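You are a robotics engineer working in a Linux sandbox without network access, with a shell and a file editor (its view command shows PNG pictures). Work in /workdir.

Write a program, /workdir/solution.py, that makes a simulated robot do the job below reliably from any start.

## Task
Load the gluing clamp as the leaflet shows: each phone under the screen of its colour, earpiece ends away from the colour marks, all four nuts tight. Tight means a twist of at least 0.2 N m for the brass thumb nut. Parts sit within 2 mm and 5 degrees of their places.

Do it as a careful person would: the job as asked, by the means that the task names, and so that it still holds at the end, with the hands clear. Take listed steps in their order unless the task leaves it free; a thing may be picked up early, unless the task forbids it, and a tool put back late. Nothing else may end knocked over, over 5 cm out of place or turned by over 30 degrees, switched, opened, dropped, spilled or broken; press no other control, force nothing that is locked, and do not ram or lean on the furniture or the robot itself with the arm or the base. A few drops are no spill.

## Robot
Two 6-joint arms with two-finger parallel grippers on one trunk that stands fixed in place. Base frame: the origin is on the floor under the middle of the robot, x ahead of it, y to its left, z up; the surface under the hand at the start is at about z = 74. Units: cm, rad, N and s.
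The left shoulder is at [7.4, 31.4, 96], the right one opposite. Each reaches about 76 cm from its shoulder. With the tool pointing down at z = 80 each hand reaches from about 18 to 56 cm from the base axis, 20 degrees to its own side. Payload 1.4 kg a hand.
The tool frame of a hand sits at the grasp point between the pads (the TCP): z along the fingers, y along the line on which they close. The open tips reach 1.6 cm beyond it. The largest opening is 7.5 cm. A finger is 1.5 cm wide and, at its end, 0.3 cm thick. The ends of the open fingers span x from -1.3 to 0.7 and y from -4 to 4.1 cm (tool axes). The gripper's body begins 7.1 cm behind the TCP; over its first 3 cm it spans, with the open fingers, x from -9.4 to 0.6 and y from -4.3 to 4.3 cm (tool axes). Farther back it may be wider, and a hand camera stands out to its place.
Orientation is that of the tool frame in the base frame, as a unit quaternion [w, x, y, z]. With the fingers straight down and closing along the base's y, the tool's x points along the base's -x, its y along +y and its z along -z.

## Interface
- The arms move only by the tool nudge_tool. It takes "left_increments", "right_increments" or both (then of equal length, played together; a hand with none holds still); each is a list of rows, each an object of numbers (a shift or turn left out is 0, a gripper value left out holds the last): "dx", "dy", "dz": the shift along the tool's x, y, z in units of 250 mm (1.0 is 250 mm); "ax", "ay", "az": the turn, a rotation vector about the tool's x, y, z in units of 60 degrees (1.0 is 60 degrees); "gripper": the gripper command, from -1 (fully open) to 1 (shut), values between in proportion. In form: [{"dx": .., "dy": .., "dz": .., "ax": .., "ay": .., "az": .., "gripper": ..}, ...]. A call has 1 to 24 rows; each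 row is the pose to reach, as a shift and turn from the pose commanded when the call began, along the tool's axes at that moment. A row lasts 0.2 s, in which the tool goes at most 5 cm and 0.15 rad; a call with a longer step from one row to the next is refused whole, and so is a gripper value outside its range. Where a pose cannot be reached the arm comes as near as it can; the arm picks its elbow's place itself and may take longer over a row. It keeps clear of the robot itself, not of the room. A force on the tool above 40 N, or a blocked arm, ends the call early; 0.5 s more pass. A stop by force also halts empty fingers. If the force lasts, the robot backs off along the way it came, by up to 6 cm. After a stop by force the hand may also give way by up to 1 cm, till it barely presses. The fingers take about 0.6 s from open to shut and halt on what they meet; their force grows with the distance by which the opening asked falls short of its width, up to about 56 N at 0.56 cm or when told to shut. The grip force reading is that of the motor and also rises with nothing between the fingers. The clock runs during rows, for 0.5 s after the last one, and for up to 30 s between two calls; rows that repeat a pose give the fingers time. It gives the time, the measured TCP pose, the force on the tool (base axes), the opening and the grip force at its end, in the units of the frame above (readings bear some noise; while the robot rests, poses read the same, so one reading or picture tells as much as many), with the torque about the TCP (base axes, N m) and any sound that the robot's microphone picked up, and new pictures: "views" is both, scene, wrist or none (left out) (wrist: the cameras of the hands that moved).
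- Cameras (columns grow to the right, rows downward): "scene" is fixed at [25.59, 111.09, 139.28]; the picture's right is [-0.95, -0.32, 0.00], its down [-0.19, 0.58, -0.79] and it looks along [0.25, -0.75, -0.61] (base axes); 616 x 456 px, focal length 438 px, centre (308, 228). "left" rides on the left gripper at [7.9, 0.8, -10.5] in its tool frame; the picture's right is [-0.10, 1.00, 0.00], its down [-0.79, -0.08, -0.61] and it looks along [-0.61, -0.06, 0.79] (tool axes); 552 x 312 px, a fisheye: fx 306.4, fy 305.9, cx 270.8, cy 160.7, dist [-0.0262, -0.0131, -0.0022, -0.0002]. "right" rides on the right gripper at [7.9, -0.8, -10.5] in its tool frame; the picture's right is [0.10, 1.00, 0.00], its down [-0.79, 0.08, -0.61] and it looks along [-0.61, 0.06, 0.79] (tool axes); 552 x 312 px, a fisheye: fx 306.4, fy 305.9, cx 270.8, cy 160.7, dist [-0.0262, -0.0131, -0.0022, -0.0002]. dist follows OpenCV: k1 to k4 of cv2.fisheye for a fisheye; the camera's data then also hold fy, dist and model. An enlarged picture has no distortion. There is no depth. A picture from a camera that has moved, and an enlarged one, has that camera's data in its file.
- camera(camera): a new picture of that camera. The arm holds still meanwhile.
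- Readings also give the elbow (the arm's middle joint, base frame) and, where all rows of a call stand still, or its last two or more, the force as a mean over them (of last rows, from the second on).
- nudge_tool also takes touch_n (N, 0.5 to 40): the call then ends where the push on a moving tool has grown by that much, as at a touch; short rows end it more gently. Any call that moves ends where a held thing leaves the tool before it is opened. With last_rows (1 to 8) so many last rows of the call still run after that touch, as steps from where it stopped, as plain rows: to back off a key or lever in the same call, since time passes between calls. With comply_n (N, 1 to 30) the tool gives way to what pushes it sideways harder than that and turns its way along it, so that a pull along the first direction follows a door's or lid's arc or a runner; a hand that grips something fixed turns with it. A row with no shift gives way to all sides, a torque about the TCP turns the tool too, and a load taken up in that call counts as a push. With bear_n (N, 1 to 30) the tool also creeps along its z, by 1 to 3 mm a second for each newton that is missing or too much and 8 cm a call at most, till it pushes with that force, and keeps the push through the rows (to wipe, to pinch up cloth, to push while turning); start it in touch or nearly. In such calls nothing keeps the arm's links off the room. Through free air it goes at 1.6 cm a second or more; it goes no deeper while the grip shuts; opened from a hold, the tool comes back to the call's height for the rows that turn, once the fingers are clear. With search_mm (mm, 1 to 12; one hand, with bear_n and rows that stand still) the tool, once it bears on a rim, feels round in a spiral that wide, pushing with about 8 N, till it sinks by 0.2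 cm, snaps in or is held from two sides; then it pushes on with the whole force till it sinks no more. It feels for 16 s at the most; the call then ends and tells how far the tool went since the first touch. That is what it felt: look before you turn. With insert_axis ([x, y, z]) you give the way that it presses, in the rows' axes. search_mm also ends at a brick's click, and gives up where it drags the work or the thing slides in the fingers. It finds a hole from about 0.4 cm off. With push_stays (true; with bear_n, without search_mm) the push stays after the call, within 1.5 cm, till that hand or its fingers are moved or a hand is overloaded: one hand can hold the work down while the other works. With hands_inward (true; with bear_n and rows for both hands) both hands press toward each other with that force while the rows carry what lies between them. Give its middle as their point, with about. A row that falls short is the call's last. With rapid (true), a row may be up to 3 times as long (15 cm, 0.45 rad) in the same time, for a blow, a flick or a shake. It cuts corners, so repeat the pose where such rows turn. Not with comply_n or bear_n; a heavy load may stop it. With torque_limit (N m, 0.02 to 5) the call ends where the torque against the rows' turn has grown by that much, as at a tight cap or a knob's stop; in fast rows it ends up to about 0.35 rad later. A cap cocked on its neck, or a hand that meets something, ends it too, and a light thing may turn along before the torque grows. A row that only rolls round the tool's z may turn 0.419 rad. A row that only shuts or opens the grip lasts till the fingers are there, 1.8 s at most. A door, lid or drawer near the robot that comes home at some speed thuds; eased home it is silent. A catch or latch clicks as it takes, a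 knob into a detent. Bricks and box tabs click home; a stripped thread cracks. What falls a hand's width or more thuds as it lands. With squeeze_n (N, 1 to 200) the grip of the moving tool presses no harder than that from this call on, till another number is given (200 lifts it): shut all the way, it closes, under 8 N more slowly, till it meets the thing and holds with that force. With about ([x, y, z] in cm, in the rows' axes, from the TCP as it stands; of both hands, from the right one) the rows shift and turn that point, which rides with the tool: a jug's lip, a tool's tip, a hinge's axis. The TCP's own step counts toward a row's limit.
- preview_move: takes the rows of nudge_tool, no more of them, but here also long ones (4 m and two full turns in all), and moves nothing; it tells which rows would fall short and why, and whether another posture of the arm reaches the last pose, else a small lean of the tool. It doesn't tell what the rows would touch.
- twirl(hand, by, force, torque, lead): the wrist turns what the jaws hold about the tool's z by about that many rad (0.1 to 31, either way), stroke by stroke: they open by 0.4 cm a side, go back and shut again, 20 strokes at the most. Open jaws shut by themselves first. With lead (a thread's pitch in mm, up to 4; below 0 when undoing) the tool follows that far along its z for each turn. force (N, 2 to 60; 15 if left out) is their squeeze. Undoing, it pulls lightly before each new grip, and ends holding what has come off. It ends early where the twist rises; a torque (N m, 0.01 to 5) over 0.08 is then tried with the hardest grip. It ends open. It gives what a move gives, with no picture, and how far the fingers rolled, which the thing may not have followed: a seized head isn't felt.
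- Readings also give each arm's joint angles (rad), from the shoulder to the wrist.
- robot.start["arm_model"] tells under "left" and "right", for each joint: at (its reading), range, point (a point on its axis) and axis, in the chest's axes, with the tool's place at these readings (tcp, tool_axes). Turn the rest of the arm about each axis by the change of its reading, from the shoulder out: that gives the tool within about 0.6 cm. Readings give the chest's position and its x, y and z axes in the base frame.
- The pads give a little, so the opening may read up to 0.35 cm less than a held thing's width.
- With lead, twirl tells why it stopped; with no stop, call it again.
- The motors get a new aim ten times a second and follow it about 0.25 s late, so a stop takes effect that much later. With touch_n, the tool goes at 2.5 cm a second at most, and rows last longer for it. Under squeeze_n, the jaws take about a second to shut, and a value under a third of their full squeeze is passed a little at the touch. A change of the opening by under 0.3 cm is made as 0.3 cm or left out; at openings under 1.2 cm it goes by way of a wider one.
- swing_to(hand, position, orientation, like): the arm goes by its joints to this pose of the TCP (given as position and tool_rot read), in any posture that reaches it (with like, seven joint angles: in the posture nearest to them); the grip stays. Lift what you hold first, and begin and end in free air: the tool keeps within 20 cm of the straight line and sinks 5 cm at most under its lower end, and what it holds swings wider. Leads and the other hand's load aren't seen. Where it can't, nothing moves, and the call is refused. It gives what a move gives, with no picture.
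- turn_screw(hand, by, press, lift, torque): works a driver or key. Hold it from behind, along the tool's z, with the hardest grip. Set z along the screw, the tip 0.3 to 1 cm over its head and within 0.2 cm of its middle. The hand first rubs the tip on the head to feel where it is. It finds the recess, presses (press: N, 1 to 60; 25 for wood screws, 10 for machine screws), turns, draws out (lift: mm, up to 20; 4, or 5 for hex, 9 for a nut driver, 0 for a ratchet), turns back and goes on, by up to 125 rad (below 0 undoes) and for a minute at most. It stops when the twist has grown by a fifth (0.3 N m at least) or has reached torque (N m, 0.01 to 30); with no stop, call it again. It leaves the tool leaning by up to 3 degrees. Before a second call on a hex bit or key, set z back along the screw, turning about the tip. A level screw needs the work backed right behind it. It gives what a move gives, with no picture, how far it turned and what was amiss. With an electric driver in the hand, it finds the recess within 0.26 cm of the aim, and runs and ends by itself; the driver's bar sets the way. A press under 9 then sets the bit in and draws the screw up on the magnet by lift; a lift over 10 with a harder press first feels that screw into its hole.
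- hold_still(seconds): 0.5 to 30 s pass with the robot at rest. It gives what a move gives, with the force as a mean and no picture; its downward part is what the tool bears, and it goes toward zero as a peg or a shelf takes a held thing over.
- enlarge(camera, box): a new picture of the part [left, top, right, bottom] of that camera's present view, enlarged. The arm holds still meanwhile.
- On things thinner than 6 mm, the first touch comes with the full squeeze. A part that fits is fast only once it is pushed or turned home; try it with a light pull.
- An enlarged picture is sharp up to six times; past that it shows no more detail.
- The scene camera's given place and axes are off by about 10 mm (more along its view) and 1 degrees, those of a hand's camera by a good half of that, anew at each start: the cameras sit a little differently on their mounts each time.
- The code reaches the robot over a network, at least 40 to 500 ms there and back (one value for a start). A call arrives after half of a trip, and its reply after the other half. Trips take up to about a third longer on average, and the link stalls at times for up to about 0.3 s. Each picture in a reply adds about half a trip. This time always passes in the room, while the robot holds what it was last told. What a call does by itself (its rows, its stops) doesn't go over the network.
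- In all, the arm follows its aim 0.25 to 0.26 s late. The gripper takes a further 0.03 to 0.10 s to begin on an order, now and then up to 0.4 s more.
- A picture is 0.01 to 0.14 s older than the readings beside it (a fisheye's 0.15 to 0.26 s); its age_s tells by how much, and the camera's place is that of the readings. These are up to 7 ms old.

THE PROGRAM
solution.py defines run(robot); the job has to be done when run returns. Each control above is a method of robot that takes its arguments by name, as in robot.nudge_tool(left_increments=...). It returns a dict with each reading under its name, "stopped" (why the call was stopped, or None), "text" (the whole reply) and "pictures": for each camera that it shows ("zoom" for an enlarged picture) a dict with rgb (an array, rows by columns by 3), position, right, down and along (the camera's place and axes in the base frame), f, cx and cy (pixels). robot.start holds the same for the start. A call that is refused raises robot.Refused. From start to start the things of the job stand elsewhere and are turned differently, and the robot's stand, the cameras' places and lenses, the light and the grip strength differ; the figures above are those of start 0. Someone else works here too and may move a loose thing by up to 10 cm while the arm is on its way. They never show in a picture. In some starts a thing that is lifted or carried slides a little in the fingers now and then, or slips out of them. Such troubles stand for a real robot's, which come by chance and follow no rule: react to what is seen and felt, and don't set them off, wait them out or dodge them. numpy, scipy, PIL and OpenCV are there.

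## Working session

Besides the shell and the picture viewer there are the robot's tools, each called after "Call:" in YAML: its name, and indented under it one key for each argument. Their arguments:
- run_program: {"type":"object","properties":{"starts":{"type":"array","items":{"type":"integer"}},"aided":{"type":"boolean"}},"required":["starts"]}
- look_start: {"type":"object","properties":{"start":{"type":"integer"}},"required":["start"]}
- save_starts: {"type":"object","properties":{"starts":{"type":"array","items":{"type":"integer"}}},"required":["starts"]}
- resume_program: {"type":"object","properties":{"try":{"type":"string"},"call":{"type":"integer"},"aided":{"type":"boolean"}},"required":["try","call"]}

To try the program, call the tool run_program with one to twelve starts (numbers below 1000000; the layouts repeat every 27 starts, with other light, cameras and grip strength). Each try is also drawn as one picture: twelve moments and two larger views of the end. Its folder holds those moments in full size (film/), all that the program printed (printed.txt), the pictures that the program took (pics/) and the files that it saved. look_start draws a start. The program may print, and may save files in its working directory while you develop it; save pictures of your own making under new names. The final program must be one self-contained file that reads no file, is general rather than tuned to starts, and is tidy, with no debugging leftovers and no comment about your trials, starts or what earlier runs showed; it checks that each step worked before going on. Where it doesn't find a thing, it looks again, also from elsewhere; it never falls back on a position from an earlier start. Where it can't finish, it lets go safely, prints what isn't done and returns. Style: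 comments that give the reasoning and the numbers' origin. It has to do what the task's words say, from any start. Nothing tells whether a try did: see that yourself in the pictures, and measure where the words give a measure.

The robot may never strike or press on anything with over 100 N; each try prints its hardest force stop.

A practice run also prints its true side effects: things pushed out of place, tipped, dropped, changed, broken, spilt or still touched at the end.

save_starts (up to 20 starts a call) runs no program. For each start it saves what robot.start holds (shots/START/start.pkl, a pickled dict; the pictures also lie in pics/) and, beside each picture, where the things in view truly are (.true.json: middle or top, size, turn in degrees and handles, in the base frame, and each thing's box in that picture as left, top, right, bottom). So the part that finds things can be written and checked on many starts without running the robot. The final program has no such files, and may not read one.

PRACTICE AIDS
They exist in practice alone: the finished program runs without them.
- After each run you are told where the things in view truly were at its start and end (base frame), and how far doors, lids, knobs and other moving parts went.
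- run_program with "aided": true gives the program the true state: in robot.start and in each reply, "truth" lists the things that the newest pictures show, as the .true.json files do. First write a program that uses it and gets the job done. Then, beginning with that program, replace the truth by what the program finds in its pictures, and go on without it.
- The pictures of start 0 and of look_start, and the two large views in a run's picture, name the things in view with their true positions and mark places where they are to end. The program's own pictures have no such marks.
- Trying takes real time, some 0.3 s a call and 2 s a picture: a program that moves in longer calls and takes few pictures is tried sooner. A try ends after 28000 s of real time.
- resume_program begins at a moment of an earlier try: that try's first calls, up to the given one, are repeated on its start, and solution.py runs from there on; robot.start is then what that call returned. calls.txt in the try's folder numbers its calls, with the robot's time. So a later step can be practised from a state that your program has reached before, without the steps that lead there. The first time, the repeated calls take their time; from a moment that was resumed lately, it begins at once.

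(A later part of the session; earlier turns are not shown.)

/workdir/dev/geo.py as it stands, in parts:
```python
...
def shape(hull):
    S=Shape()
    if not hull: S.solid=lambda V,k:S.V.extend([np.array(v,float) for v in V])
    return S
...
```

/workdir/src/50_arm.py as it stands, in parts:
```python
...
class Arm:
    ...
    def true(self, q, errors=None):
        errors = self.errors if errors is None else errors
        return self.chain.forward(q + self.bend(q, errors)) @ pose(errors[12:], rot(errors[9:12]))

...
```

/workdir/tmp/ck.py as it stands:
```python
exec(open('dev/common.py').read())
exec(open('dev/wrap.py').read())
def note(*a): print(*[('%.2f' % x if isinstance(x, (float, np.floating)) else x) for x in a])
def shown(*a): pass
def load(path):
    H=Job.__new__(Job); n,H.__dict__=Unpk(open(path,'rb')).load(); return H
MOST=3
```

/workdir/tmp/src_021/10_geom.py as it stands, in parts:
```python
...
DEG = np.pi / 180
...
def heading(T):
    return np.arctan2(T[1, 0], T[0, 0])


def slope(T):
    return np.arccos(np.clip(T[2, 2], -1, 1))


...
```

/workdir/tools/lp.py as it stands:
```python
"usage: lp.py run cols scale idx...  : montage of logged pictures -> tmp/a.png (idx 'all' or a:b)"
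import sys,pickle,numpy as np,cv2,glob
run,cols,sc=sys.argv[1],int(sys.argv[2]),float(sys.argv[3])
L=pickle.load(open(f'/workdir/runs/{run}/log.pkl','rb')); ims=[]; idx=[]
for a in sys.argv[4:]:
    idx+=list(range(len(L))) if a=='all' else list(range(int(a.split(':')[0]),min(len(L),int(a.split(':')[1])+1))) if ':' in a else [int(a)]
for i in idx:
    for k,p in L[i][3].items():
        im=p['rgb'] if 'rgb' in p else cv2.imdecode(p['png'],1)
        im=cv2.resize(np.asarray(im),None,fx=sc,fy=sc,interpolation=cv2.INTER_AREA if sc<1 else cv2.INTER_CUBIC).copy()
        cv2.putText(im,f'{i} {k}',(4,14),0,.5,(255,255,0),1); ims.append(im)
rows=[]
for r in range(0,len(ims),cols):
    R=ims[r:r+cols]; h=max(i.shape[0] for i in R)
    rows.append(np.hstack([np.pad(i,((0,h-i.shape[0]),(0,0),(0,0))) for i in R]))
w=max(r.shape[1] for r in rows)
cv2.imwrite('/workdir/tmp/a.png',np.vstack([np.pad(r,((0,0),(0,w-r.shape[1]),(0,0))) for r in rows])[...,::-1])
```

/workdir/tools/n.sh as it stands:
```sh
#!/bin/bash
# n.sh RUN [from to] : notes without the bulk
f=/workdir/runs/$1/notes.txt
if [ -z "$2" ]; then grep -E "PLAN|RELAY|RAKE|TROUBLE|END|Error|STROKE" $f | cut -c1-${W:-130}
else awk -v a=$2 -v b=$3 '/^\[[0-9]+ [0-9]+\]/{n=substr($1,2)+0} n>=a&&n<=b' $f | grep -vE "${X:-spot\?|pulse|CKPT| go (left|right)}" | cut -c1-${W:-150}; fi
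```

View /workdir/tmp/a.png

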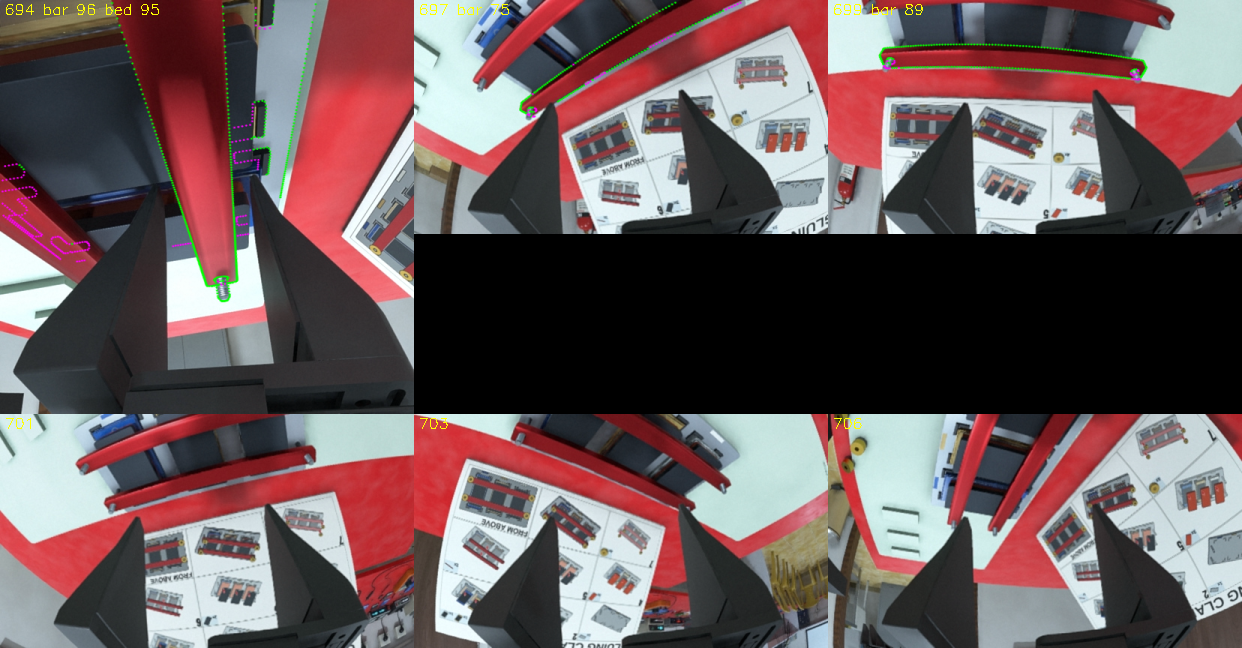

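```bash
cd /workdir; W=200 tools/n.sh 027_start11; W=170 tools/n.sh 027_start11 330 385 | head -80
```

```text
[66 220] PLAN blue phone [31.88 72.39 74.89] to [ 0.00 -8.40  0.62] hold [-1.40  0.00  1.18] 8.00 roll 0.00
[101 315] RELAY left gold phone [34.93 52.57 74.65] to [37.71 49.59 74.88] -30.72 hold [ 0.65 -0.00  1.18] 0.00
[125 363] PLAN gold phone [37.78 49.59 75.07] to [0.00 0.00 0.62] hold [-1.15  0.00  1.18] 0.00 roll 0.02
[163 434] RELAY left white phone [39.03 61.42 74.87] to [37.67 49.67 74.87] -30.62 hold [ 0.65 -0.00  1.18] 0.00
[183 476] PLAN white phone [37.64 49.69 75.04] to [0.00 8.40 0.62] hold [-1.40  0.00  1.18] 8.00 roll 0.11
[196 507] TROUBLE the left arm stopped: stopped in row 6 (left hand): the held thing left the tool; the commanded pose is now the measured one
[205 526] PLAN white phone [37.84 50.24 74.95] to [0.00 8.40 0.62] hold [-2.15  0.00  1.18] 0.00 roll 0.11
[207 531] PLAN white phone [37.81 50.05 75.01] to [0.00 8.40 0.62] hold [-2.15  0.00  1.18] 0.00 roll 0.11
[246 597] PLAN white screen [36.52  8.50 75.32] to [0.00 8.40 0.92] hold [-1.65  0.00  1.50] 0.00 roll 0.41
[278 652] PLAN blue screen [36.28 -0.60 75.39] to [ 0.00 -8.40  0.92] hold [-1.40  0.00  1.50] 8.00 roll 0.11
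[322 726] PLAN gold screen [36.06 -9.78 75.34] to [0.00 0.00 0.92] hold [-1.40  0.00  1.50] 8.00 roll 0.03
[341 766] TROUBLE the left arm stopped: stopped in row 11 (left hand): the held thing left the tool; the commanded pose is now the measured one
[350 784] PLAN gold screen [36.20  4.51 74.94] to [0.00 0.00 0.92] hold [-5.04  0.00  1.35] 29.00 roll 0.03
[368 824] TROUBLE the fingers did not get down beside the gold screen
[372 834] PLAN gold screen [36.20  4.75 75.00] to [0.00 0.00 0.92] hold [-1.15  0.00  1.50] 0.00 roll 0.03
[386 856] TROUBLE the fingers did not get down beside the gold screen
[390 866] PLAN gold screen [36.24  4.76 74.89] to [0.00 0.00 0.92] hold [-1.37  0.00  1.42] 23.00 roll 0.03
[404 894] TROUBLE the fingers did not get down beside the gold screen
[408 904] PLAN gold screen [36.23  4.75 74.89] to [0.00 0.00 0.92] hold [0.85 0.00 1.50] 0.00 roll 0.03
[420 928] TROUBLE the fingers did not get down beside the gold screen
[424 937] PLAN gold screen [36.24  4.74 74.92] to [0.00 0.00 0.92] hold [-3.15  0.00  1.50] 0.00 roll 0.03
[438 964] TROUBLE the fingers did not get down beside the gold screen
[442 974] PLAN gold screen [36.22  4.74 74.92] to [0.00 0.00 0.92] hold [0.63 0.00 1.42] 23.00 roll 0.03
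[456 1010] TROUBLE the gold screen does not lie between the fingers as planned
[459 1022] END real 1776 cpu 219
[333 752] hop [ 0.15  0.16  0.60 -0.10  0.04  0.31] [-0.30  0.16 -0.39] [-0.05 -0.48 -0.83  0.17  0.01  0.07] [0.46 1.67 0.92 0.78 0.70 0.80]
[335 756] lower 0.84 3.30 [-0.23  0.36 -1.07  0.02  0.01 -0.00] [-3.3, 2.9, 0.6]
[336 756]   spot gold screen 0.90 0.93 0.99 289 [-0.06 -0.04 -0.04 -0.00 -0.00 -0.00]
[336 756] before grip 172.00 [-0.06 -0.02 -0.02  0.00 -0.01  0.00]
[338 759] gripped 5.45 14.80 [ 0.05 -0.04  0.09  0.00 -0.01  0.01]
[340 761]   held 0.90 0.97 267 [ 0.09  0.02  0.13 -0.00 -0.00  0.00] [0.01 0.01 0.02]
[340 761] carry at 78.87
[341 766] TROUBLE the left arm stopped: stopped in row 11 (left hand): the held thing left the tool; the commanded pose is now the measured one
[346 775]   spot gold screen 0.64 0.78 0.99 142 [-1.19 -4.28 -0.38  0.19  0.01  0.00]
[348 779]   spot gold screen 0.99 0.94 0.99 225 [ 0.04 -0.00 -0.17 -0.03 -0.01  0.00]
[350 784]   bed 0.92 568 [-0.10  0.14 -0.09  0.00  0.01  0.00] [0.01 0.01 0.02]
[350 784] INSPECT blue screen 0.82 0.95 0.64 165 [ 0.00 -0.07 -0.00  0.02 -0.00 -0.13]
[350 784] INSPECT white screen 0.77 0.90 0.66 134 [ 0.01  0.07  0.00  0.01 -0.00  0.05]
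[350 784] INSPECT gold phone 0.91 0.96 1.00 281 [-0.02 -0.02 -0.00 -0.00  0.04 -0.11]
[350 784] direct cost 5.09
[350 784] PLAN gold screen [36.20  4.51 74.94] to [0.00 0.00 0.92] hold [-5.04  0.00  1.35] 29.00 roll 0.03
[354 804]   spot gold screen 0.84 0.91 1.00 197 [0.22 0.27 0.15 0.02 0.01 0.00]
[355 808] hop [-0.10 -0.20 -0.72  0.40  0.05  0.00] [ 0.30 -0.27  0.36] [-0.06 -0.39 -0.22 -0.13 -0.02 -0.00] [0.46 1.69 0.95 0.83 0.70 0.84]
[356 808]   spot gold screen 0.95 0.92 0.99 259 [-0.12 -0.00  0.10 -0.00 -0.00  0.00]
[361 818] lower 1.44 4.21 [-0.29  0.25 -0.76  0.02  0.01 -0.00] [-3.1, 3.1, 11.0]
[362 818]   spot gold screen 0.96 0.91 1.00 258 [-0.06 -0.11 -0.06 -0.00  0.00 -0.01]
[364 820]   spot gold screen 0.97 0.91 1.00 263 [-0.04  0.00 -0.04 -0.00  0.00 -0.00]
[366 822]   spot gold screen 0.96 0.90 1.00 259 [ 0.02  0.06 -0.06  0.00 -0.00  0.00]
[368 824]   spot gold screen 0.96 0.91 1.00 260 [-0.03  0.01 -0.04  0.00  0.00  0.00]
[368 824] before grip 151.00 [ 0.34 -0.38  0.91  0.01 -0.00  0.00]
[368 824] TROUBLE the fingers did not get down beside the gold screen
[372 834]   bed 0.92 585 [-0.07  0.05 -0.05 -0.00  0.01  0.00] [0.01 0.01 0.02]
[372 834] INSPECT blue screen 0.81 0.95 0.63 153 [-0.05 -0.08 -0.00  0.01 -0.00 -0.20]
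[372 834] INSPECT white screen 0.78 0.89 0.63 132 [-0.01  0.07  0.00  0.01 -0.00  0.06]
[372 834] INSPECT gold phone 0.92 0.97 1.00 284 [-0.02 -0.01 -0.00 -0.00  0.04 -0.14]
[372 834] direct cost 2.25
[372 834] PLAN gold screen [36.20  4.75 75.00] to [0.00 0.00 0.92] hold [-1.15  0.00  1.50] 0.00 roll 0.03
[374 840]   spot gold screen 0.93 0.93 1.00 217 [ 0.04 -0.14  0.08 -0.00 -0.00 -0.01]
[375 844] hop [ 0.04 -0.06  0.05 -0.03 -0.15 -0.23] [-0.04 -0.04  0.03] [-0.05 -0.23 -0.39  0.02  0.06  0.11] [0.46 1.73 0.98 0.84 0.68 0.81]
[376 844]   spot gold screen 0.97 0.92 0.99 301 [ 0.13  0.15  0.01  0.00 -0.00  0.01]
[379 850] lower 1.25 3.86 [-0.13  0.06 -0.41  0.01  0.01 -0.00] [-2.2, 2.3, 5.4]
[380 850]   spot gold screen 0.97 0.91 0.99 307 [-0.09  0.05 -0.06  0.00  0.00 -0.00]
[382 852]   spot gold screen 0.97 0.91 0.99 306 [ 0.03  0.01 -0.03  0.00 -0.00 -0.00]
[384 854]   spot gold screen 0.98 0.91 0.99 309 [-0.04 -0.04 -0.05 -0.00 -0.00 -0.00]
```

```bash
cd /workdir; timeout 200 python3 tools/ov.py 027_start11 3 0.75 346 348 354 368 374 386; cp tmp/a.png tmp/b.png; python3 - <<'E'
exec(open('/workdir/tmp/ck.py').read())
import glob
print(sorted(int(f.split('_')[-1][:-4]) for f in glob.glob('runs/027_start11/ck_*.pkl')))
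H=load('runs/027_start11/ck_372.pkl')
print(H.level)
for T in H.stands: print('stand',T[:3,3],heading(T)/DEG)
for t in H.things: print(t.shape.name,t.T[:3,3],round(heading(t.T)/DEG),round(slope(t.T)/DEG),t.seat is not None)
E
```

```text
[66, 101, 125, 163, 183, 203, 205, 207, 244, 246, 278, 322, 348, 350, 370, 372, 388, 390, 406, 408, 422, 424, 440, 442]
73.81194233856807
stand [36.65  8.64 75.47] -0.5113779711018167
stand [36.48 -0.52 75.57] -0.6886842266324426
stand [36.45 -9.48 75.60] -0.6819626886073475
pad [53.30 50.44 74.87] -1 0 False
blue screen [51.43 21.09 76.57] 0 0 True
white screen [51.56 37.91 76.56] 0 0 True
platen [53.10  8.31 74.77] -1 0 False
nut [28.94 14.65 75.68] 0 0 False
platen [57.23 -0.64 74.76] 166 1 False
nut [28.36 23.91 75.43] -1 16 False
pad [53.41 59.47 74.96] -1 0 False
bar [39.57 29.48 74.89] 88 2 False
bar [34.84 29.53 75.01] 89 1 False
nut [29.14 29.27 75.64] 0 0 False
nut [26.68 40.77 75.32] 0 11 False
gold phone [51.47 29.52 76.27] 0 0 True
pad [47.77 72.49 75.03] 57 1 False
gold screen [36.20  4.75 75.00] 0 10 False
white phone [51.57 37.93 76.27] -1 0 True
platen [ 52.39 -19.16  74.95] 171 1 False
blue phone [51.40 21.10 76.28] -1 0 True
```

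View /workdir/tmp/b.png

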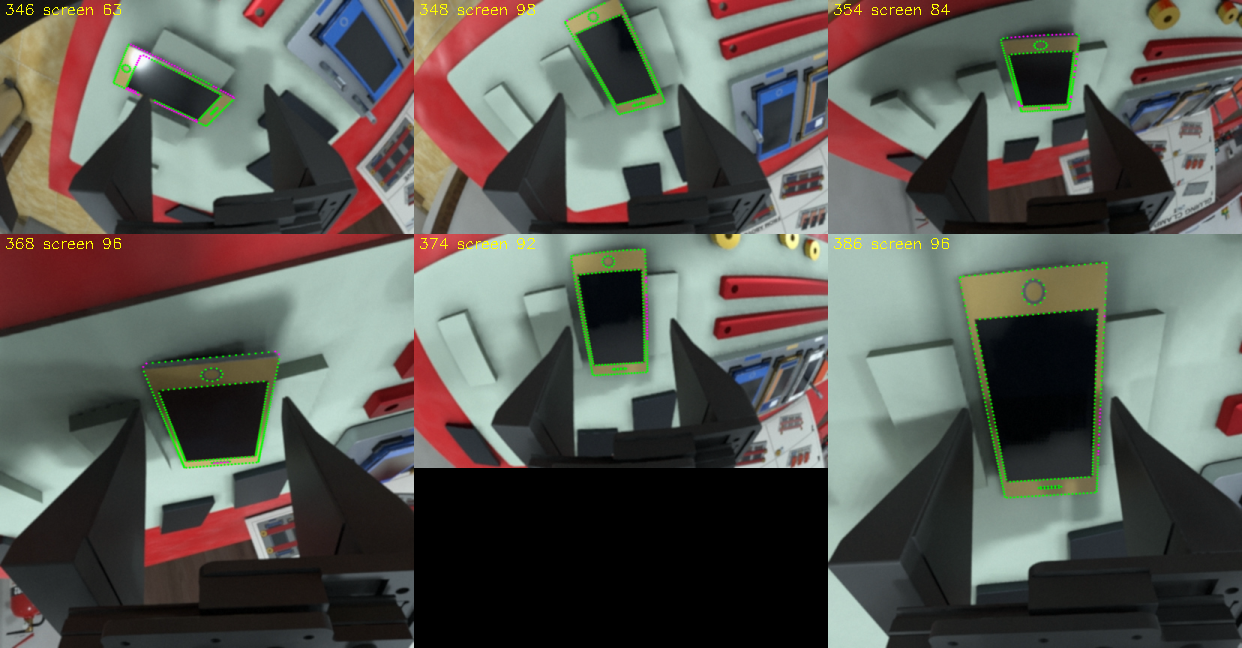

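```bash
cd /workdir; for s in 1 2 3 4 5 6 8 9 10 13; do echo "== $s"; grep -E "RAKE|pressing|dragged|predicted|does not slide|no hold" runs/027_start$s/notes.txt | cut -c1-190; done
```

```text
== 1
[320 628] RAKE left pad [52.06 58.96 74.74] 121.32 by [-3.61 -0.86  0.10  0.20  0.70 13.32] from [ 0.00 -4.20 -0.60] 5 29.00
[328 651] pressing [-1.8, -1.9, 1.0] [ 0.01 -0.16 -0.08 -0.00  0.00 -0.00]
[329 654] dragged [3.9, 3.6, -1.9] [ 0.51  0.24  0.66  0.01 -0.01 -0.00]
[330 657] predicted [-3.61 -0.88  0.00  0.00  0.00 13.34]
[332 660] TROUBLE the pad does not slide
[336 668] RAKE left pad [51.43 58.98 74.72] 123.40 by [-1.08 -0.80  0.05  0.23  0.47 12.42] from [ 2.60 -4.20 -0.60] 3 23.00
[344 694] pressing [-0.3, -1.0, 1.0] [ 0.20 -0.07  0.33  0.00 -0.00 -0.00]
[345 697] dragged [3.4, 2.2, -1.9] [-0.25 -0.23 -0.23 -0.00  0.00  0.00]
[346 700] predicted [-1.10 -0.79  0.00  0.00  0.00 12.43]
== 2
[403 713] RAKE left pad [54.79 64.35 75.02] 118.76 by [-7.01 -3.85  0.00  0.00  0.00  0.00] from [-0.00 -4.20 -0.60] 9 39.00
[412 735] pressing [-3.6, -0.6, 1.3] [ 0.11 -0.10  0.16 -0.01 -0.01 -0.01]
[413 740] dragged [3.6, 3.0, -1.1] [ 0.67  0.40  1.02  0.02 -0.02 -0.00]
[414 742] predicted [-7.05 -3.79  0.00  0.00  0.00  0.00]
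[416 745] RAKE left pad [49.14 61.15 74.84] 126.84 by [-0.98 -1.58  0.02 -0.10 -0.02 -6.67] from [-0.00 -4.20 -0.60] 3 23.00
[425 770] pressing [-4.1, -2.8, 2.1] [-0.20 -0.07 -0.16 -0.00  0.01 -0.00]
[426 772] dragged [3.8, 3.8, -1.0] [ 0.40  0.49  0.70  0.02 -0.03  0.00]
[427 774] predicted [-0.99 -1.57  0.00  0.00  0.00 -6.67]
== 3
[494 918] RAKE right platen [ 61.50 -11.11  74.77] 114.22 by [-7.30 -3.28  0.06  0.00  0.00  0.00] from [ 0.00 -4.35 -0.60] 9 34.00
[503 941] pressing [-2.3, -0.7, 0.9] [ 0.21 -0.14 -0.02  0.00 -0.01  0.00]
[504 946] dragged [3.5, 1.4, -0.8] [ 0.73  0.16  0.75  0.01 -0.03 -0.01]
[505 948] predicted [-7.29 -3.30  0.00  0.00  0.00  0.00]
[507 952] RAKE right platen [ 58.14 -12.32  74.78] 112.89 by [-3.68 -1.56  0.05  0.00  0.00  0.00] from [-0.00 -4.35 -0.60] 5 29.00
[515 974] pressing [-1.3, -0.7, 2.4] [-0.02 -0.15  0.02  0.00 -0.00 -0.00]
[516 977] dragged [4.9, 2.5, 0.4] [ 0.66  0.14  0.71  0.01 -0.03 -0.00]
[517 980] predicted [-3.67 -1.58  0.00  0.00  0.00  0.00]
[519 983] TROUBLE the platen does not slide
== 4
== 5
== 6
[420 732] RAKE left pad [58.58 57.75 75.13] 104.47 by [-9.68 -2.50  0.05  0.00  0.00  0.00] from [-0.00 -4.20 -0.60] 11 39.00
[428 752] pressing [-2.7, -2.3, 2.0] [ 0.02 -0.28 -0.10  0.00  0.00  0.00]
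[429 758] dragged [3.4, 1.1, -1.6] [ 0.16  0.10  0.27 -0.01 -0.00 -0.01]
[430 760] predicted [-9.68 -2.49  0.00  0.00  0.00  0.00]
[432 764] TROUBLE the pad does not slide
[436 771] RAKE left pad [56.60 57.43 74.91] 105.74 by [-5.77 -1.63  0.07  0.00  0.00  0.00] from [ 0.00 -4.20 -0.60] 7 34.00
[444 794] pressing [-6.3, -3.6, 1.5] [-0.00 -0.04 -0.14 -0.00  0.00 -0.00]
[445 798] dragged [5.1, 1.7, -1.2] [ 0.64  0.40  0.78  0.02 -0.03  0.00]
[446 800] predicted [-5.79 -1.59  0.00  0.00  0.00  0.00]
[592 1038] RAKE right platen [ 61.53 -30.84  74.85] 84.27 by [-3.98  0.40  0.02  0.00  0.00  0.00] from [ 0.00 -4.35 -0.60] 5 29.00
[601 1063] pressing [-4.3, 0.0, 0.5] [-0.05  0.09 -0.01 -0.00 -0.00  0.00]
[602 1066] dragged [4.8, -0.8, -0.4] [ 0.87 -0.11  0.87 -0.00 -0.04 -0.00]
[603 1068] predicted [-3.98  0.40  0.00  0.00  0.00  0.00]
[605 1071] TROUBLE the platen does not slide
[610 1082] RAKE right platen [ 61.02 -30.58  74.65] 84.56 by [-3.15 -1.38  0.04  0.21  0.06 16.47] from [ 2.70 -4.35 -0.60] 5 29.00
[619 1110] pressing [-4.4, 0.3, 1.1] [-0.12 -0.24 -0.36  0.00  0.00 -0.00]
[620 1112] dragged [5.7, 0.0, -0.8] [ 0.94 -0.10  0.87 -0.00 -0.03 -0.00]
[621 1115] predicted [-3.17 -1.35  0.00  0.00  0.00 16.47]
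[623 1118] TROUBLE the platen does not slide
[628 1128] RAKE right platen [ 60.87 -30.87  74.66] 85.58 by [-3.13 -1.44  0.03  0.14 -0.00 16.47] from [ 2.70 -4.35 -0.60] 5 39.00
[637 1157] pressing [-3.1, -0.3, 0.6] [ 0.02 -0.20 -0.13 -0.00 -0.00 -0.00]
[638 1160] dragged [3.8, 1.1, -1.4] [ 0.98  0.04  0.89 -0.00 -0.03  0.00]
[639 1162] predicted [-3.13 -1.43  0.00  0.00  0.00 16.47]
[641 1166] TROUBLE the platen does not slide
[646 1176] RAKE right platen [ 60.60 -30.89  74.66] 87.42 by [-3.46  1.29  0.03  0.12 -0.02 13.36] from [ 0.00 -4.35 -0.60] 5 29.00
[655 1206] pressing [-4.8, -0.4, 2.7] [-0.06 -0.22 -0.13  0.00 -0.00  0.00]
[656 1209] dragged [5.0, 1.0, -1.3] [ 0.94 -0.18  0.86 -0.01 -0.03 -0.01]
[657 1211] predicted [-3.46  1.29  0.00  0.00  0.00 13.36]
[659 1214] TROUBLE the platen does not slide
[664 1225] RAKE right platen [ 60.15 -30.56  74.65] 88.89 by [ -2.97   1.73   0.02  -0.15  -0.02 -16.47] from [-2.70 -4.35 -0.60] 5 29.00
[673 1254] pressing [-4.6, -0.2, 1.2] [-0.06  0.01 -0.15 -0.00  0.00 -0.00]
[674 1258] dragged [5.4, -0.6, 0.6] [ 0.79 -0.04  0.85  0.00 -0.03 -0.00]
[675 1260] predicted [ -2.97   1.74   0.00   0.00   0.00 -16.47]
== 8
== 9
[339 606] RAKE left pad [62.17 69.95 75.10] 128.25 by [ 3.49 -3.84  0.00  0.54  0.55 59.57] from [ 7.20  1.00 -0.60] 11 47.00
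[347 629] pressing [0.0, -0.3, 1.3] [ 0.04 -0.07  0.29  0.00  0.00 -0.00]
[348 634] dragged [-3.7, -2.3, 1.6] [ 0.21 -0.10  0.38 -0.00 -0.00  0.01]
[349 637] predicted [ 3.50 -3.82  0.00  0.00  0.00 59.58]
[351 640] TROUBLE the pad does not slide
[355 646] RAKE left pad [62.99 69.46 74.96] 128.92 by [ 3.53 -3.80  0.00  0.28  0.31 59.58] from [ 7.20  1.00 -0.60] 11 43.00
[365 674] pressing [0.2, -0.2, 1.9] [ 0.10 -0.10  0.14  0.01  0.01  0.00]
[367 681] dragged [-4.0, -2.5, 2.1] [ 0.11 -0.09  0.07  0.00 -0.00 -0.01]
[368 683] predicted [ 3.53 -3.80  0.00  0.00  0.00 59.58]
[371 690] RAKE left pad [64.44 68.36 74.92] 145.74 by [ 3.40 -2.49  0.00  0.06  0.17 47.66] from [ 7.20  1.00 -0.60] 9 43.00
[380 711] pressing [-2.3, -1.5, 3.4] [ 0.13 -0.17 -0.10 -0.00 -0.00  0.00]
[381 716] dragged [-8.1, -3.7, 1.2] [ 0.14 -0.01 -0.10  0.00  0.00 -0.01]
[382 719] predicted [ 3.42 -2.47  0.00  0.00  0.00 47.66]
[384 722] TROUBLE the pad does not slide
[388 728] RAKE left pad [64.59 68.14 75.06] 146.55 by [ 3.44 -2.44  0.02 -0.12  0.19 47.66] from [ 7.20  1.00 -0.60] 9 43.00
[399 758] pressing [-2.8, -1.9, 2.4] [ 0.11 -0.15 -0.03  0.00  0.01  0.00]
[400 762] dragged [-5.3, -3.7, 2.1] [ 0.14 -0.50 -0.02 -0.00 -0.01 -0.00]
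[401 765] predicted [ 3.47 -2.40  0.00  0.00  0.00 47.66]
[404 771] RAKE left pad [66.93 67.82 74.75] 173.98 by [ 0.97 -0.47 -0.05  0.62 -0.03 11.90] from [ 7.20  1.00 -0.60] 3 43.00
[416 795] pressing [-3.2, -1.9, 1.4] [-0.03 -0.24  0.02  0.00  0.02  0.00]
[417 797] dragged [-4.3, -3.1, 2.4] [ 0.58  0.17  0.77  0.01 -0.02 -0.00]
[418 800] predicted [ 0.98 -0.47  0.00  0.00  0.00 11.92]
[420 803] TROUBLE no hold is found for the pad
[452 855] TROUBLE no hold is found for the pad
[488 915] TROUBLE no hold is found for the pad
[500 937] TROUBLE no hold is found for the pad
[512 959] TROUBLE no hold is found for the pad
== 10
== 13
[305 557] RAKE left pad [58.74 67.91 75.03] 128.18 by [ 3.48 -3.84 -0.09  0.64 -0.86 59.57] from [ 7.20  1.00 -0.60] 11 39.00
[314 578] pressing [-4.4, -3.5, 0.3] [ 0.05 -0.26 -0.37  0.01  0.01  0.00]
[316 584] dragged [-4.4, -1.0, 0.9] [ 0.07 -0.07  0.02 -0.00 -0.00 -0.00]
[317 586] predicted [ 3.46 -3.86  0.00  0.00  0.00 59.58]
[319 589] RAKE left pad [60.63 65.58 74.75] 141.10 by [-1.80 -2.34  0.02  0.16  0.27 55.12] from [ 4.40 -4.20 -0.60] 9 47.00
[327 608] pressing [-2.4, -2.0, 1.3] [ 0.09 -0.20  0.01 -0.00  0.00 -0.01]
[328 613] dragged [3.2, 2.6, -1.8] [ 0.18  0.17  0.41  0.01 -0.01  0.01]
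[329 616] predicted [-1.79 -2.35  0.00  0.00  0.00 55.12]
[331 618] TROUBLE the pad does not slide
[335 625] RAKE left pad [60.29 65.05 74.76] 145.78 by [-2.39 -3.70  0.03  0.08  0.40 55.27] from [ 2.60 -4.20 -0.60] 9 47.00
[345 650] pressing [-5.6, -4.2, 1.6] [ 0.03 -0.04 -0.09  0.02  0.01  0.00]
[346 655] dragged [3.2, 2.4, -1.6] [ 0.53  0.19  0.81  0.00 -0.02  0.00]
[347 657] predicted [-2.35 -3.73  0.00  0.00  0.00 55.27]
[349 660] TROUBLE the pad does not slide
[353 667] RAKE left pad [59.92 64.32 74.80] 151.76 by [-4.69 -5.70  0.07  0.12  0.22 26.68] from [ 0.00 -4.20 -0.60] 9 47.00
[362 692] pressing [-1.6, -1.4, 1.3] [ 0.12 -0.08  0.23  0.00 -0.00  0.00]
[363 697] dragged [3.3, 2.3, -1.2] [ 0.58  0.54  1.09  0.01 -0.03  0.00]
[364 700] predicted [-4.65 -5.73  0.00  0.00  0.00 26.69]
[366 703] TROUBLE the pad does not slide
[370 710] RAKE left pad [59.15 63.33 74.71] 156.31 by [-4.80 -7.82  0.05 -0.01  0.24 33.36] from [-0.00 -4.20 -0.60] 11 43.00
[378 733] pressing [-5.8, -4.1, 3.1] [ 0.05 -0.10 -0.10  0.00 -0.00  0.00]
[380 739] dragged [3.2, 3.3, -0.5] [ 0.65  0.85  0.96  0.02 -0.03  0.01]
[381 742] predicted [-4.75 -7.85  0.00  0.00  0.00 33.36]
```

```bash
cd /workdir; W=150 X="spot\?|pulse|CKPT|hop" tools/n.sh 027_start9 339 420 | grep -v "go left" | cut -c1-130; timeout 200 python3 tools/ov.py 027_start9 4 0.55 339:425
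```

```text
[339 606] direct cost inf
[339 606] RAKE left pad [62.17 69.95 75.10] 128.25 by [ 3.49 -3.84  0.00  0.54  0.55 59.57] from [ 7.20  1.00 -0.60] 11 47.00
[341 612]   spot pad 0.77 0.70 1.00 91 [ 0.17  0.20 -0.17  0.00  0.00  0.00]
[343 616]   spot pad 0.85 0.70 1.00 134 [ 0.32 -0.35 -0.05  0.01 -0.01  0.00]
[347 629] lower 0.93 3.59 [-0.19 -0.26 -0.79 -0.01  0.01  0.00] [0.0, -0.3, 1.3]
[347 629] pressing [0.0, -0.3, 1.3] [ 0.04 -0.07  0.29  0.00  0.00 -0.00]
[348 634] dragged [-3.7, -2.3, 1.6] [ 0.21 -0.10  0.38 -0.00 -0.00  0.01]
[349 637] predicted [ 3.50 -3.82  0.00  0.00  0.00 59.58]
[351 640]   spot pad 0.86 0.70 1.00 101 [-3.17  3.48  0.08 -0.01  0.00 -1.04]
[351 640] TROUBLE the pad does not slide
[355 646]   bed 0.96 600 [ 0.00 -0.15  0.06  0.01  0.01 -0.01] [0.01 0.01 0.02]
[355 646] INSPECT blue screen 0.92 0.98 0.81 193 [-0.00 -0.04 -0.00  0.02  0.01 -0.02]
[355 646] INSPECT pad 0.71 1.00 0.89 76 [-0.08  0.04 -0.00 -0.00 -0.00  0.39]
[355 646] INSPECT pad 0.92 1.00 1.00 108 [-0.03  0.00  0.00 -0.00 -0.00 -0.19]
[355 646] direct cost inf
[355 646] RAKE left pad [62.99 69.46 74.96] 128.92 by [ 3.53 -3.80  0.00  0.28  0.31 59.58] from [ 7.20  1.00 -0.60] 11 43.00
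[357 652]   spot pad 0.90 0.69 1.00 106 [-0.36  0.48 -0.04  0.00  0.00  0.01]
[360 660]   spot pad 0.83 1.00 0.80 116 [ 0.18 -0.23 -0.18  0.00 -0.02 -0.01]
[365 674] lower 0.88 3.41 [-0.21 -0.24 -0.90 -0.01  0.01  0.00] [0.2, -0.2, 1.9]
[365 674] pressing [0.2, -0.2, 1.9] [ 0.10 -0.10  0.14  0.01  0.01  0.00]
[367 681] dragged [-4.0, -2.5, 2.1] [ 0.11 -0.09  0.07  0.00 -0.00 -0.01]
[368 683] predicted [ 3.53 -3.80  0.00  0.00  0.00 59.58]
[371 690]   spot pad 0.73 0.70 1.00 86 [-1.91  2.45  0.17 -0.00 -0.00 -0.75]
[371 690] direct cost inf
[371 690] RAKE left pad [64.44 68.36 74.92] 145.74 by [ 3.40 -2.49  0.00  0.06  0.17 47.66] from [ 7.20  1.00 -0.60] 9 43.00
[373 693]   spot pad 0.75 0.72 1.00 89 [-0.09  0.21  0.02  0.00  0.00  0.01]
[375 697]   spot pad 0.84 0.70 1.00 132 [ 0.34 -0.08 -0.05  0.01 -0.01 -0.00]
[380 711] lower 1.05 3.46 [-0.28 -0.30 -1.30 -0.01  0.02 -0.00] [-2.3, -1.5, 3.4]
[380 711] pressing [-2.3, -1.5, 3.4] [ 0.13 -0.17 -0.10 -0.00 -0.00  0.00]
[381 716] dragged [-8.1, -3.7, 1.2] [ 0.14 -0.01 -0.10  0.00  0.00 -0.01]
[382 719] predicted [ 3.42 -2.47  0.00  0.00  0.00 47.66]
[384 722]   spot pad 0.73 0.70 1.00 86 [-3.51  2.12  0.17 -0.00 -0.00 -0.83]
[384 722] TROUBLE the pad does not slide
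[388 728]   bed 0.95 594 [-0.02 -0.17  0.04  0.00  0.01 -0.01] [0.01 0.01 0.02]
[388 728] INSPECT blue screen 0.88 0.98 0.78 180 [-0.00 -0.03 -0.00  0.02  0.00  0.02]
[388 728] INSPECT pad 0.69 1.00 0.88 73 [-0.07  0.01  0.00  0.00 -0.00 -0.11]
[388 728] INSPECT pad 0.87 1.00 1.00 103 [-0.02  0.01  0.00 -0.00 -0.01 -0.28]
[388 728] direct cost inf
[388 728] RAKE left pad [64.59 68.14 75.06] 146.55 by [ 3.44 -2.44  0.02 -0.12  0.19 47.66] from [ 7.20  1.00 -0.60] 9 43.00
[390 734]   spot pad 0.77 0.70 1.00 91 [-0.43  0.37 -0.10  0.00  0.01  0.02]
[393 742]   spot pad 0.98 0.98 0.79 111 [ 0.35 -0.27 -0.17  0.01 -0.00 -0.00]
[399 758] lower 1.14 3.43 [-0.26 -0.36 -1.32 -0.02  0.02  0.00] [-2.8, -1.9, 2.4]
[399 758] pressing [-2.8, -1.9, 2.4] [ 0.11 -0.15 -0.03  0.00  0.01  0.00]
[400 762] dragged [-5.3, -3.7, 2.1] [ 0.14 -0.50 -0.02 -0.00 -0.01 -0.00]
[401 765] predicted [ 3.47 -2.40  0.00  0.00  0.00 47.66]
[404 771]   spot pad 0.94 0.78 1.00 111 [-1.06  1.98 -0.04 -0.01  0.05 -0.37]
[404 771] direct cost inf
[404 771] RAKE left pad [66.93 67.82 74.75] 173.98 by [ 0.97 -0.47 -0.05  0.62 -0.03 11.90] from [ 7.20  1.00 -0.60] 3 43.00
[406 774]   spot pad 0.92 0.79 1.00 109 [-0.18  0.42 -0.02  0.00 -0.00  0.01]
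[408 778]   spot pad 0.96 0.61 1.00 113 [ 0.28 -0.37  0.05 -0.00  0.00 -0.00]
[416 795] lower 1.09 3.26 [-0.32 -0.28 -1.22 -0.01  0.02 -0.00] [-3.2, -1.9, 1.4]
[416 795] pressing [-3.2, -1.9, 1.4] [-0.03 -0.24  0.02  0.00  0.02  0.00]
[417 797] dragged [-4.3, -3.1, 2.4] [ 0.58  0.17  0.77  0.01 -0.02 -0.00]
[418 800] predicted [ 0.98 -0.47  0.00  0.00  0.00 11.92]
[420 803]   spot pad 0.97 0.85 1.00 115 [-0.20  0.57  0.11  0.00  0.04 -0.02]
[420 803] direct cost inf
[420 803] TROUBLE no hold is found for the pad
```

View /workdir/tmp/a.png

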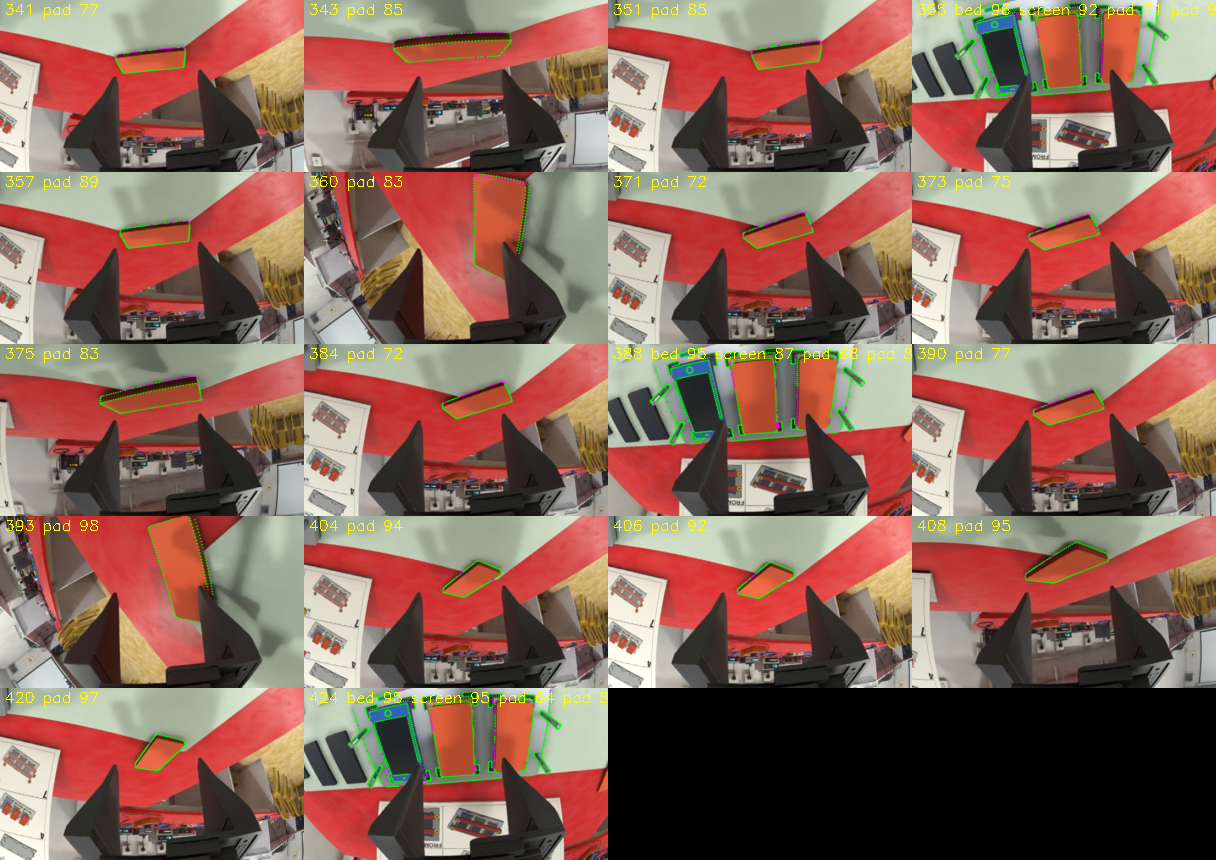

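```bash
cd /workdir; ls shots/9 shots/9/pics; python3 - <<'E'
import json,glob,numpy as np
for s in range(14):
    f=glob.glob(f'shots/{s}/pics/*scene*.true.json')
    if not f: continue
    d=json.load(open(f[0]))
    if s==9: print(json.dumps(d)[:1500])
E
timeout 100 python3 tools/lp.py 027_start9 2 1.1 343 360 393 408
```

```text
shots/9:
pics
start.pkl

shots/9/pics:
000_left.json
000_left.png
000_left.true.json
000_right.json
000_right.png
000_right.true.json
000_scene.json
000_scene.png
000_scene.true.json
{"time_s": 0.0, "things": [{"name": "gluing clamp bed", "centre": [51.7, 30.0, 77.6], "size": [29.0, 16.5, 6.4], "yaw": -90.0, "tilt": 0, "foot_top_z": [74.4, 80.8], "box": [260, 175, 367, 281]}, {"name": "open white phone", "centre": [37.1, 60.0, 74.8], "size": [5.6, 11.6, 0.8], "yaw": -90.0, "tilt": 0, "foot_top_z": [74.4, 75.2], "box": [313, 327, 387, 372]}, {"name": "white replacement screen", "centre": [37.1, 9.0, 75.4], "size": [5.2, 11.2, 0.3], "yaw": -90.0, "tilt": 0, "foot_top_z": [75.3, 75.6], "box": [373, 181, 421, 201]}, {"name": "orange foam pad", "centre": [58.7, 72.4, 74.8], "size": [5.2, 11.2, 0.8], "yaw": 40.0, "tilt": 0, "foot_top_z": [74.4, 75.2], "box": [179, 344, 227, 410]}, {"name": "black platen", "centre": [53.3, 9.0, 74.8], "size": [5.5, 11.4, 0.8], "yaw": -90.0, "tilt": 0, "foot_top_z": [74.4, 75.2], "box": [310, 172, 358, 192]}, {"name": "open gold phone", "centre": [37.1, 51.0, 74.8], "size": [5.9, 12.4, 0.8], "yaw": -90.0, "tilt": 0, "foot_top_z": [74.4, 75.2], "box": [325, 292, 398, 332]}, {"name": "gold replacement screen", "centre": [37.1, -9.0, 75.4], "size": [5.5, 12.0, 0.3], "yaw": -90.0, "tilt": 0, "foot_top_z": [75.3, 75.6], "box": [403, 152, 430, 166]}, {"name": "orange foam pad", "centre": [53.3, 60.0, 74.8], "size": [5.2,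 11.2, 0.8], "yaw": -90.0, "tilt": 0, "foot_top_z": [74.4, 75.2], "box": [227, 308, 296, 346]}, {"name": "black platen", "centre": [53.3, 0.0, 74.8], "size": [5.5, 11.4, 0.8], "yaw": -90.0, "tilt": 0, "foot_top_z": [74.
```

View /workdir/tmp/a.png

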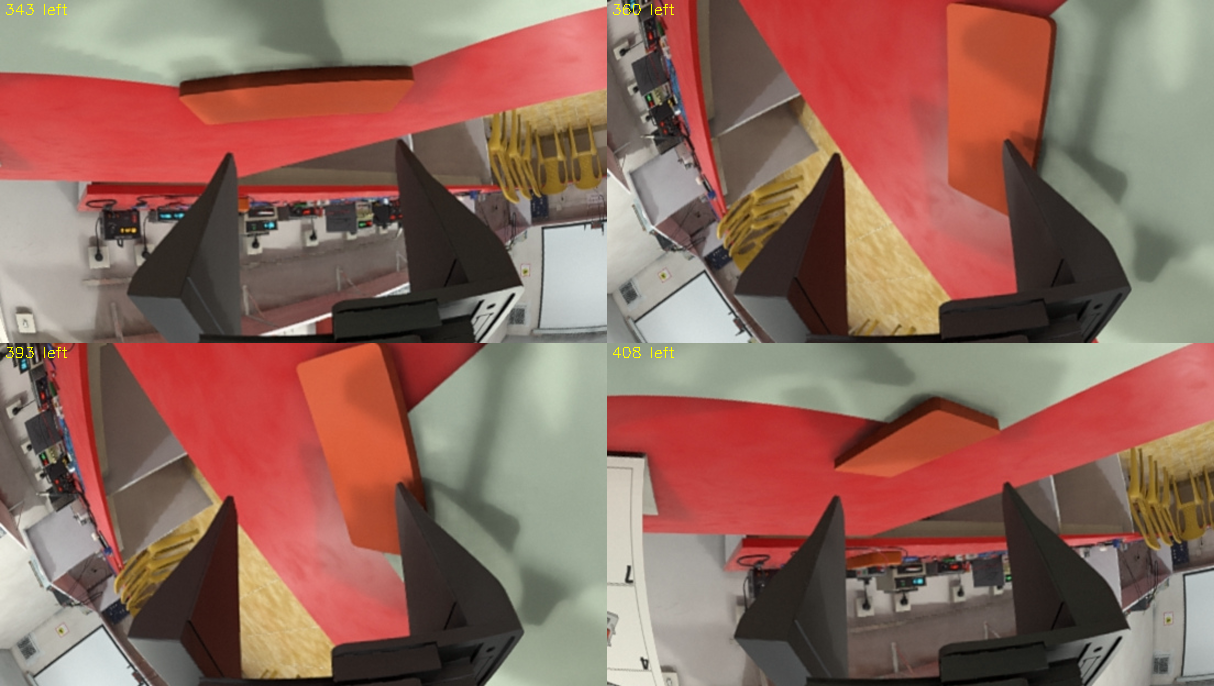

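```bash
cd /workdir; python3 - <<'E'
import json,glob,numpy as np
for s in range(14):
    T={}
    for f in glob.glob(f'shots/{s}/pics/*.true.json'):
        for t in json.load(open(f))['things']: T[(t['name'],tuple(t['centre']))]=t
    out=[]
    for t in T.values():
        n=t['name'].split()[-1]
        if n=='bed': bed=t['centre']
        if n in('pad','platen','phone','screen'):
            x,y,z=t['centre']; b=(6,30) if y>0 else (6,-30)
            r=np.hypot(x-b[0],y-b[1]); az=np.degrees(np.arctan2(y-b[1],x-b[0])); rel=(t['yaw']+90-az+90)%180-90
            if abs(t['yaw']+90)>1 or r>57: out.append(f"{n} ({x:.0f},{y:.0f}) r{r:.1f} rel{rel:.0f}"+(f" tilt{t['tilt']}" if t['tilt'] else ''))
    print(s,bed[:2],'; '.join(out))
E
W=130 tools/n.sh 027_start9 60 70 | head -5; grep -m1 -A20 "stock" runs/027_start9/notes.txt | cut -c1-80
```

```text
0 [51.7, 30.0] phone (35,61) r42.4 rel-42; pad (53,69) r61.3 rel-40; pad (49,59) r52.4 rel-46; platen (60,-4) r59.7 rel-32; phone (36,73) r52.3 rel-75; platen (54,-19) r49.6 rel57 tilt2
1 [46.7, 15.0] pad (48,60) r52.1 rel88 tilt3; pad (53,49) r50.9 rel-13; platen (46,-18) r41.9 rel-3; phone (31,57) r37.3 rel89; pad (48,40) r43.0 rel10; platen (49,-31) r43.2 rel-29 tilt4
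2 [56.7, 20.0] pad (55,64) r59.8 rel83; platen (58,-1) r59.8 rel-29; platen (55,-27) r49.0 rel-82 tilt3
3 [51.7, 20.0] pad (53,62) r57.1 rel-13; platen (48,-12) r45.3 rel88; platen (60,-12) r56.9 rel-84; phone (31,66) r43.5 rel-15 tilt3; platen (53,-26) r47.6 rel84 tilt3
4 [56.7, 20.0] phone (37,48) r35.7 rel-31; pad (58,59) r59.8 rel-29; platen (58,-1) r59.8 rel-29; platen (65,-11) r62.0 rel-13; phone (37,64) r46.2 rel20; platen (52,-21) r46.8 rel-85
5 [46.7, 15.0] pad (48,60) r51.7 rel-80; platen (53,-19) r48.6 rel-19; phone (26,57) r33.7 rel82; platen (48,-32) r42.2 rel-43 tilt3
6 [56.7, 15.0] pad (58,59) r59.0 rel77; platen (58,-6) r57.5 rel-25; platen (65,-14) r60.8 rel-7; phone (44,60) r48.2 rel-20; platen (62,-29) r56.3 rel85
7 [51.7, 20.0] pad (55,62) r58.7 rel-69; platen (48,-12) r45.8 rel36; phone (37,64) r45.9 rel-3; platen (57,-26) r51.4 rel4 tilt5
8 [56.7, 25.0] pad (58,64) r62.4 rel-33; platen (58,4) r58.4 rel26; phone (44,47) r41.6 rel-33; pad (58,55) r58.0 rel-26; platen (58,-5) r58.0 rel-26; phone (44,69) r54.7 rel26; platen (53,-19) r48.0 rel41
9 [51.7, 30.0] pad (59,72) r67.6 rel-89; platen (54,-13) r50.7 rel73
10 [51.7, 25.0] phone (31,54) r34.9 rel-47; pad (58,65) r62.6 rel49; phone (47,70) r56.9 rel45; platen (55,-17) r50.3 rel-24
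11 [51.7, 30.0] phone (39,62) r45.9 rel-32; pad (47,73) r59.4 rel12; phone (35,53) r36.9 rel-36; platen (58,0) r59.9 rel17; phone (32,72) r49.5 rel-73; platen (54,-18) r49.2 rel-22 tilt3
12 [61.7, 15.0] pad (66,60) r66.9 rel-68; platen (63,-6) r62.1 rel-23; pad (63,45) r59.2 rel-15; platen (66,-14) r62.1 rel-11; phone (47,58) r49.8 rel60; pad (63,36) r57.6 rel-6; platen (54,-32) r48.4 rel17 tilt4
13 [56.7, 25.0] phone (36,54) r38.5 rel-49; pad (59,67) r65.0 rel-88; platen (58,4) r58.4 rel26; pad (58,55) r58.0 rel-26; platen (58,-5) r58.0 rel-26; phone (42,68) r52.6 rel-81; platen (58,-22) r52.9 rel-59 tilt3
[68 201] stock 
  platen [54.06 -2.74 74.93] -3 t1 n10 v2.16 
  blue screen [37.79 -1.99 75.55] -3 t0 n12 v2.06 
  pad [56.23 48.64 74.96] 178 t1 n9 v1.91 
  nut [29.19 11.10 75.75] -0 t0 n8 v1.86 
[45 132] stock 
  platen [54.06 -2.74 74.93] -3 t1 n8 v1.70 
  blue screen [37.79 -1.99 75.55] -3 t0 n9 v1.65 
  nut [29.19 11.10 75.75] -0 t0 n7 v1.64 
  white screen [38.36  7.15 75.41] -3 t1 n6 v1.43 
  gold screen [ 37.32 -11.03  75.48] -3 t1 n7 v1.34 
  nut [27.98  2.52 75.70] -1 t0 n5 v1.27 
  platen [54.59  6.14 74.94] -2 t1 n7 v1.13 
  bar [41.40 28.11 75.40] 87 t1 n5 v0.98 
  pad [56.15 48.74 75.09] -2 t0 n5 v0.92 
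  bar [36.78 28.33 75.41] 87 t0 n3 v0.83 
  nut [28.90 29.95 75.46] 0 t11 n3 v0.77 
  platen [ 53.79 -15.83  74.81] 90 t1 n5 v0.77 
  gold phone [40.01 49.26 74.72] -2 t0 n3 v0.67 
  nut [32.93 34.47 75.80] -0 t0 n2 v0.57 
  pad [56.44 57.72 75.02] -2 t1 n2 v0.46 
  white phone [40.34 58.38 74.62] -2 t1 n1 v0.27 - 
  blue phone [40.60 67.42 74.75] -2 t1 n1 v0.25 - 
  pad [62.17 69.95 75.10] 128 t1 n1 v0.11 -
[46 166] go left [-0.77  0.88  1.12  1.22  1.62  0.37] miss [-0.08 -0.19  0.08  
[47 166] stock 
```

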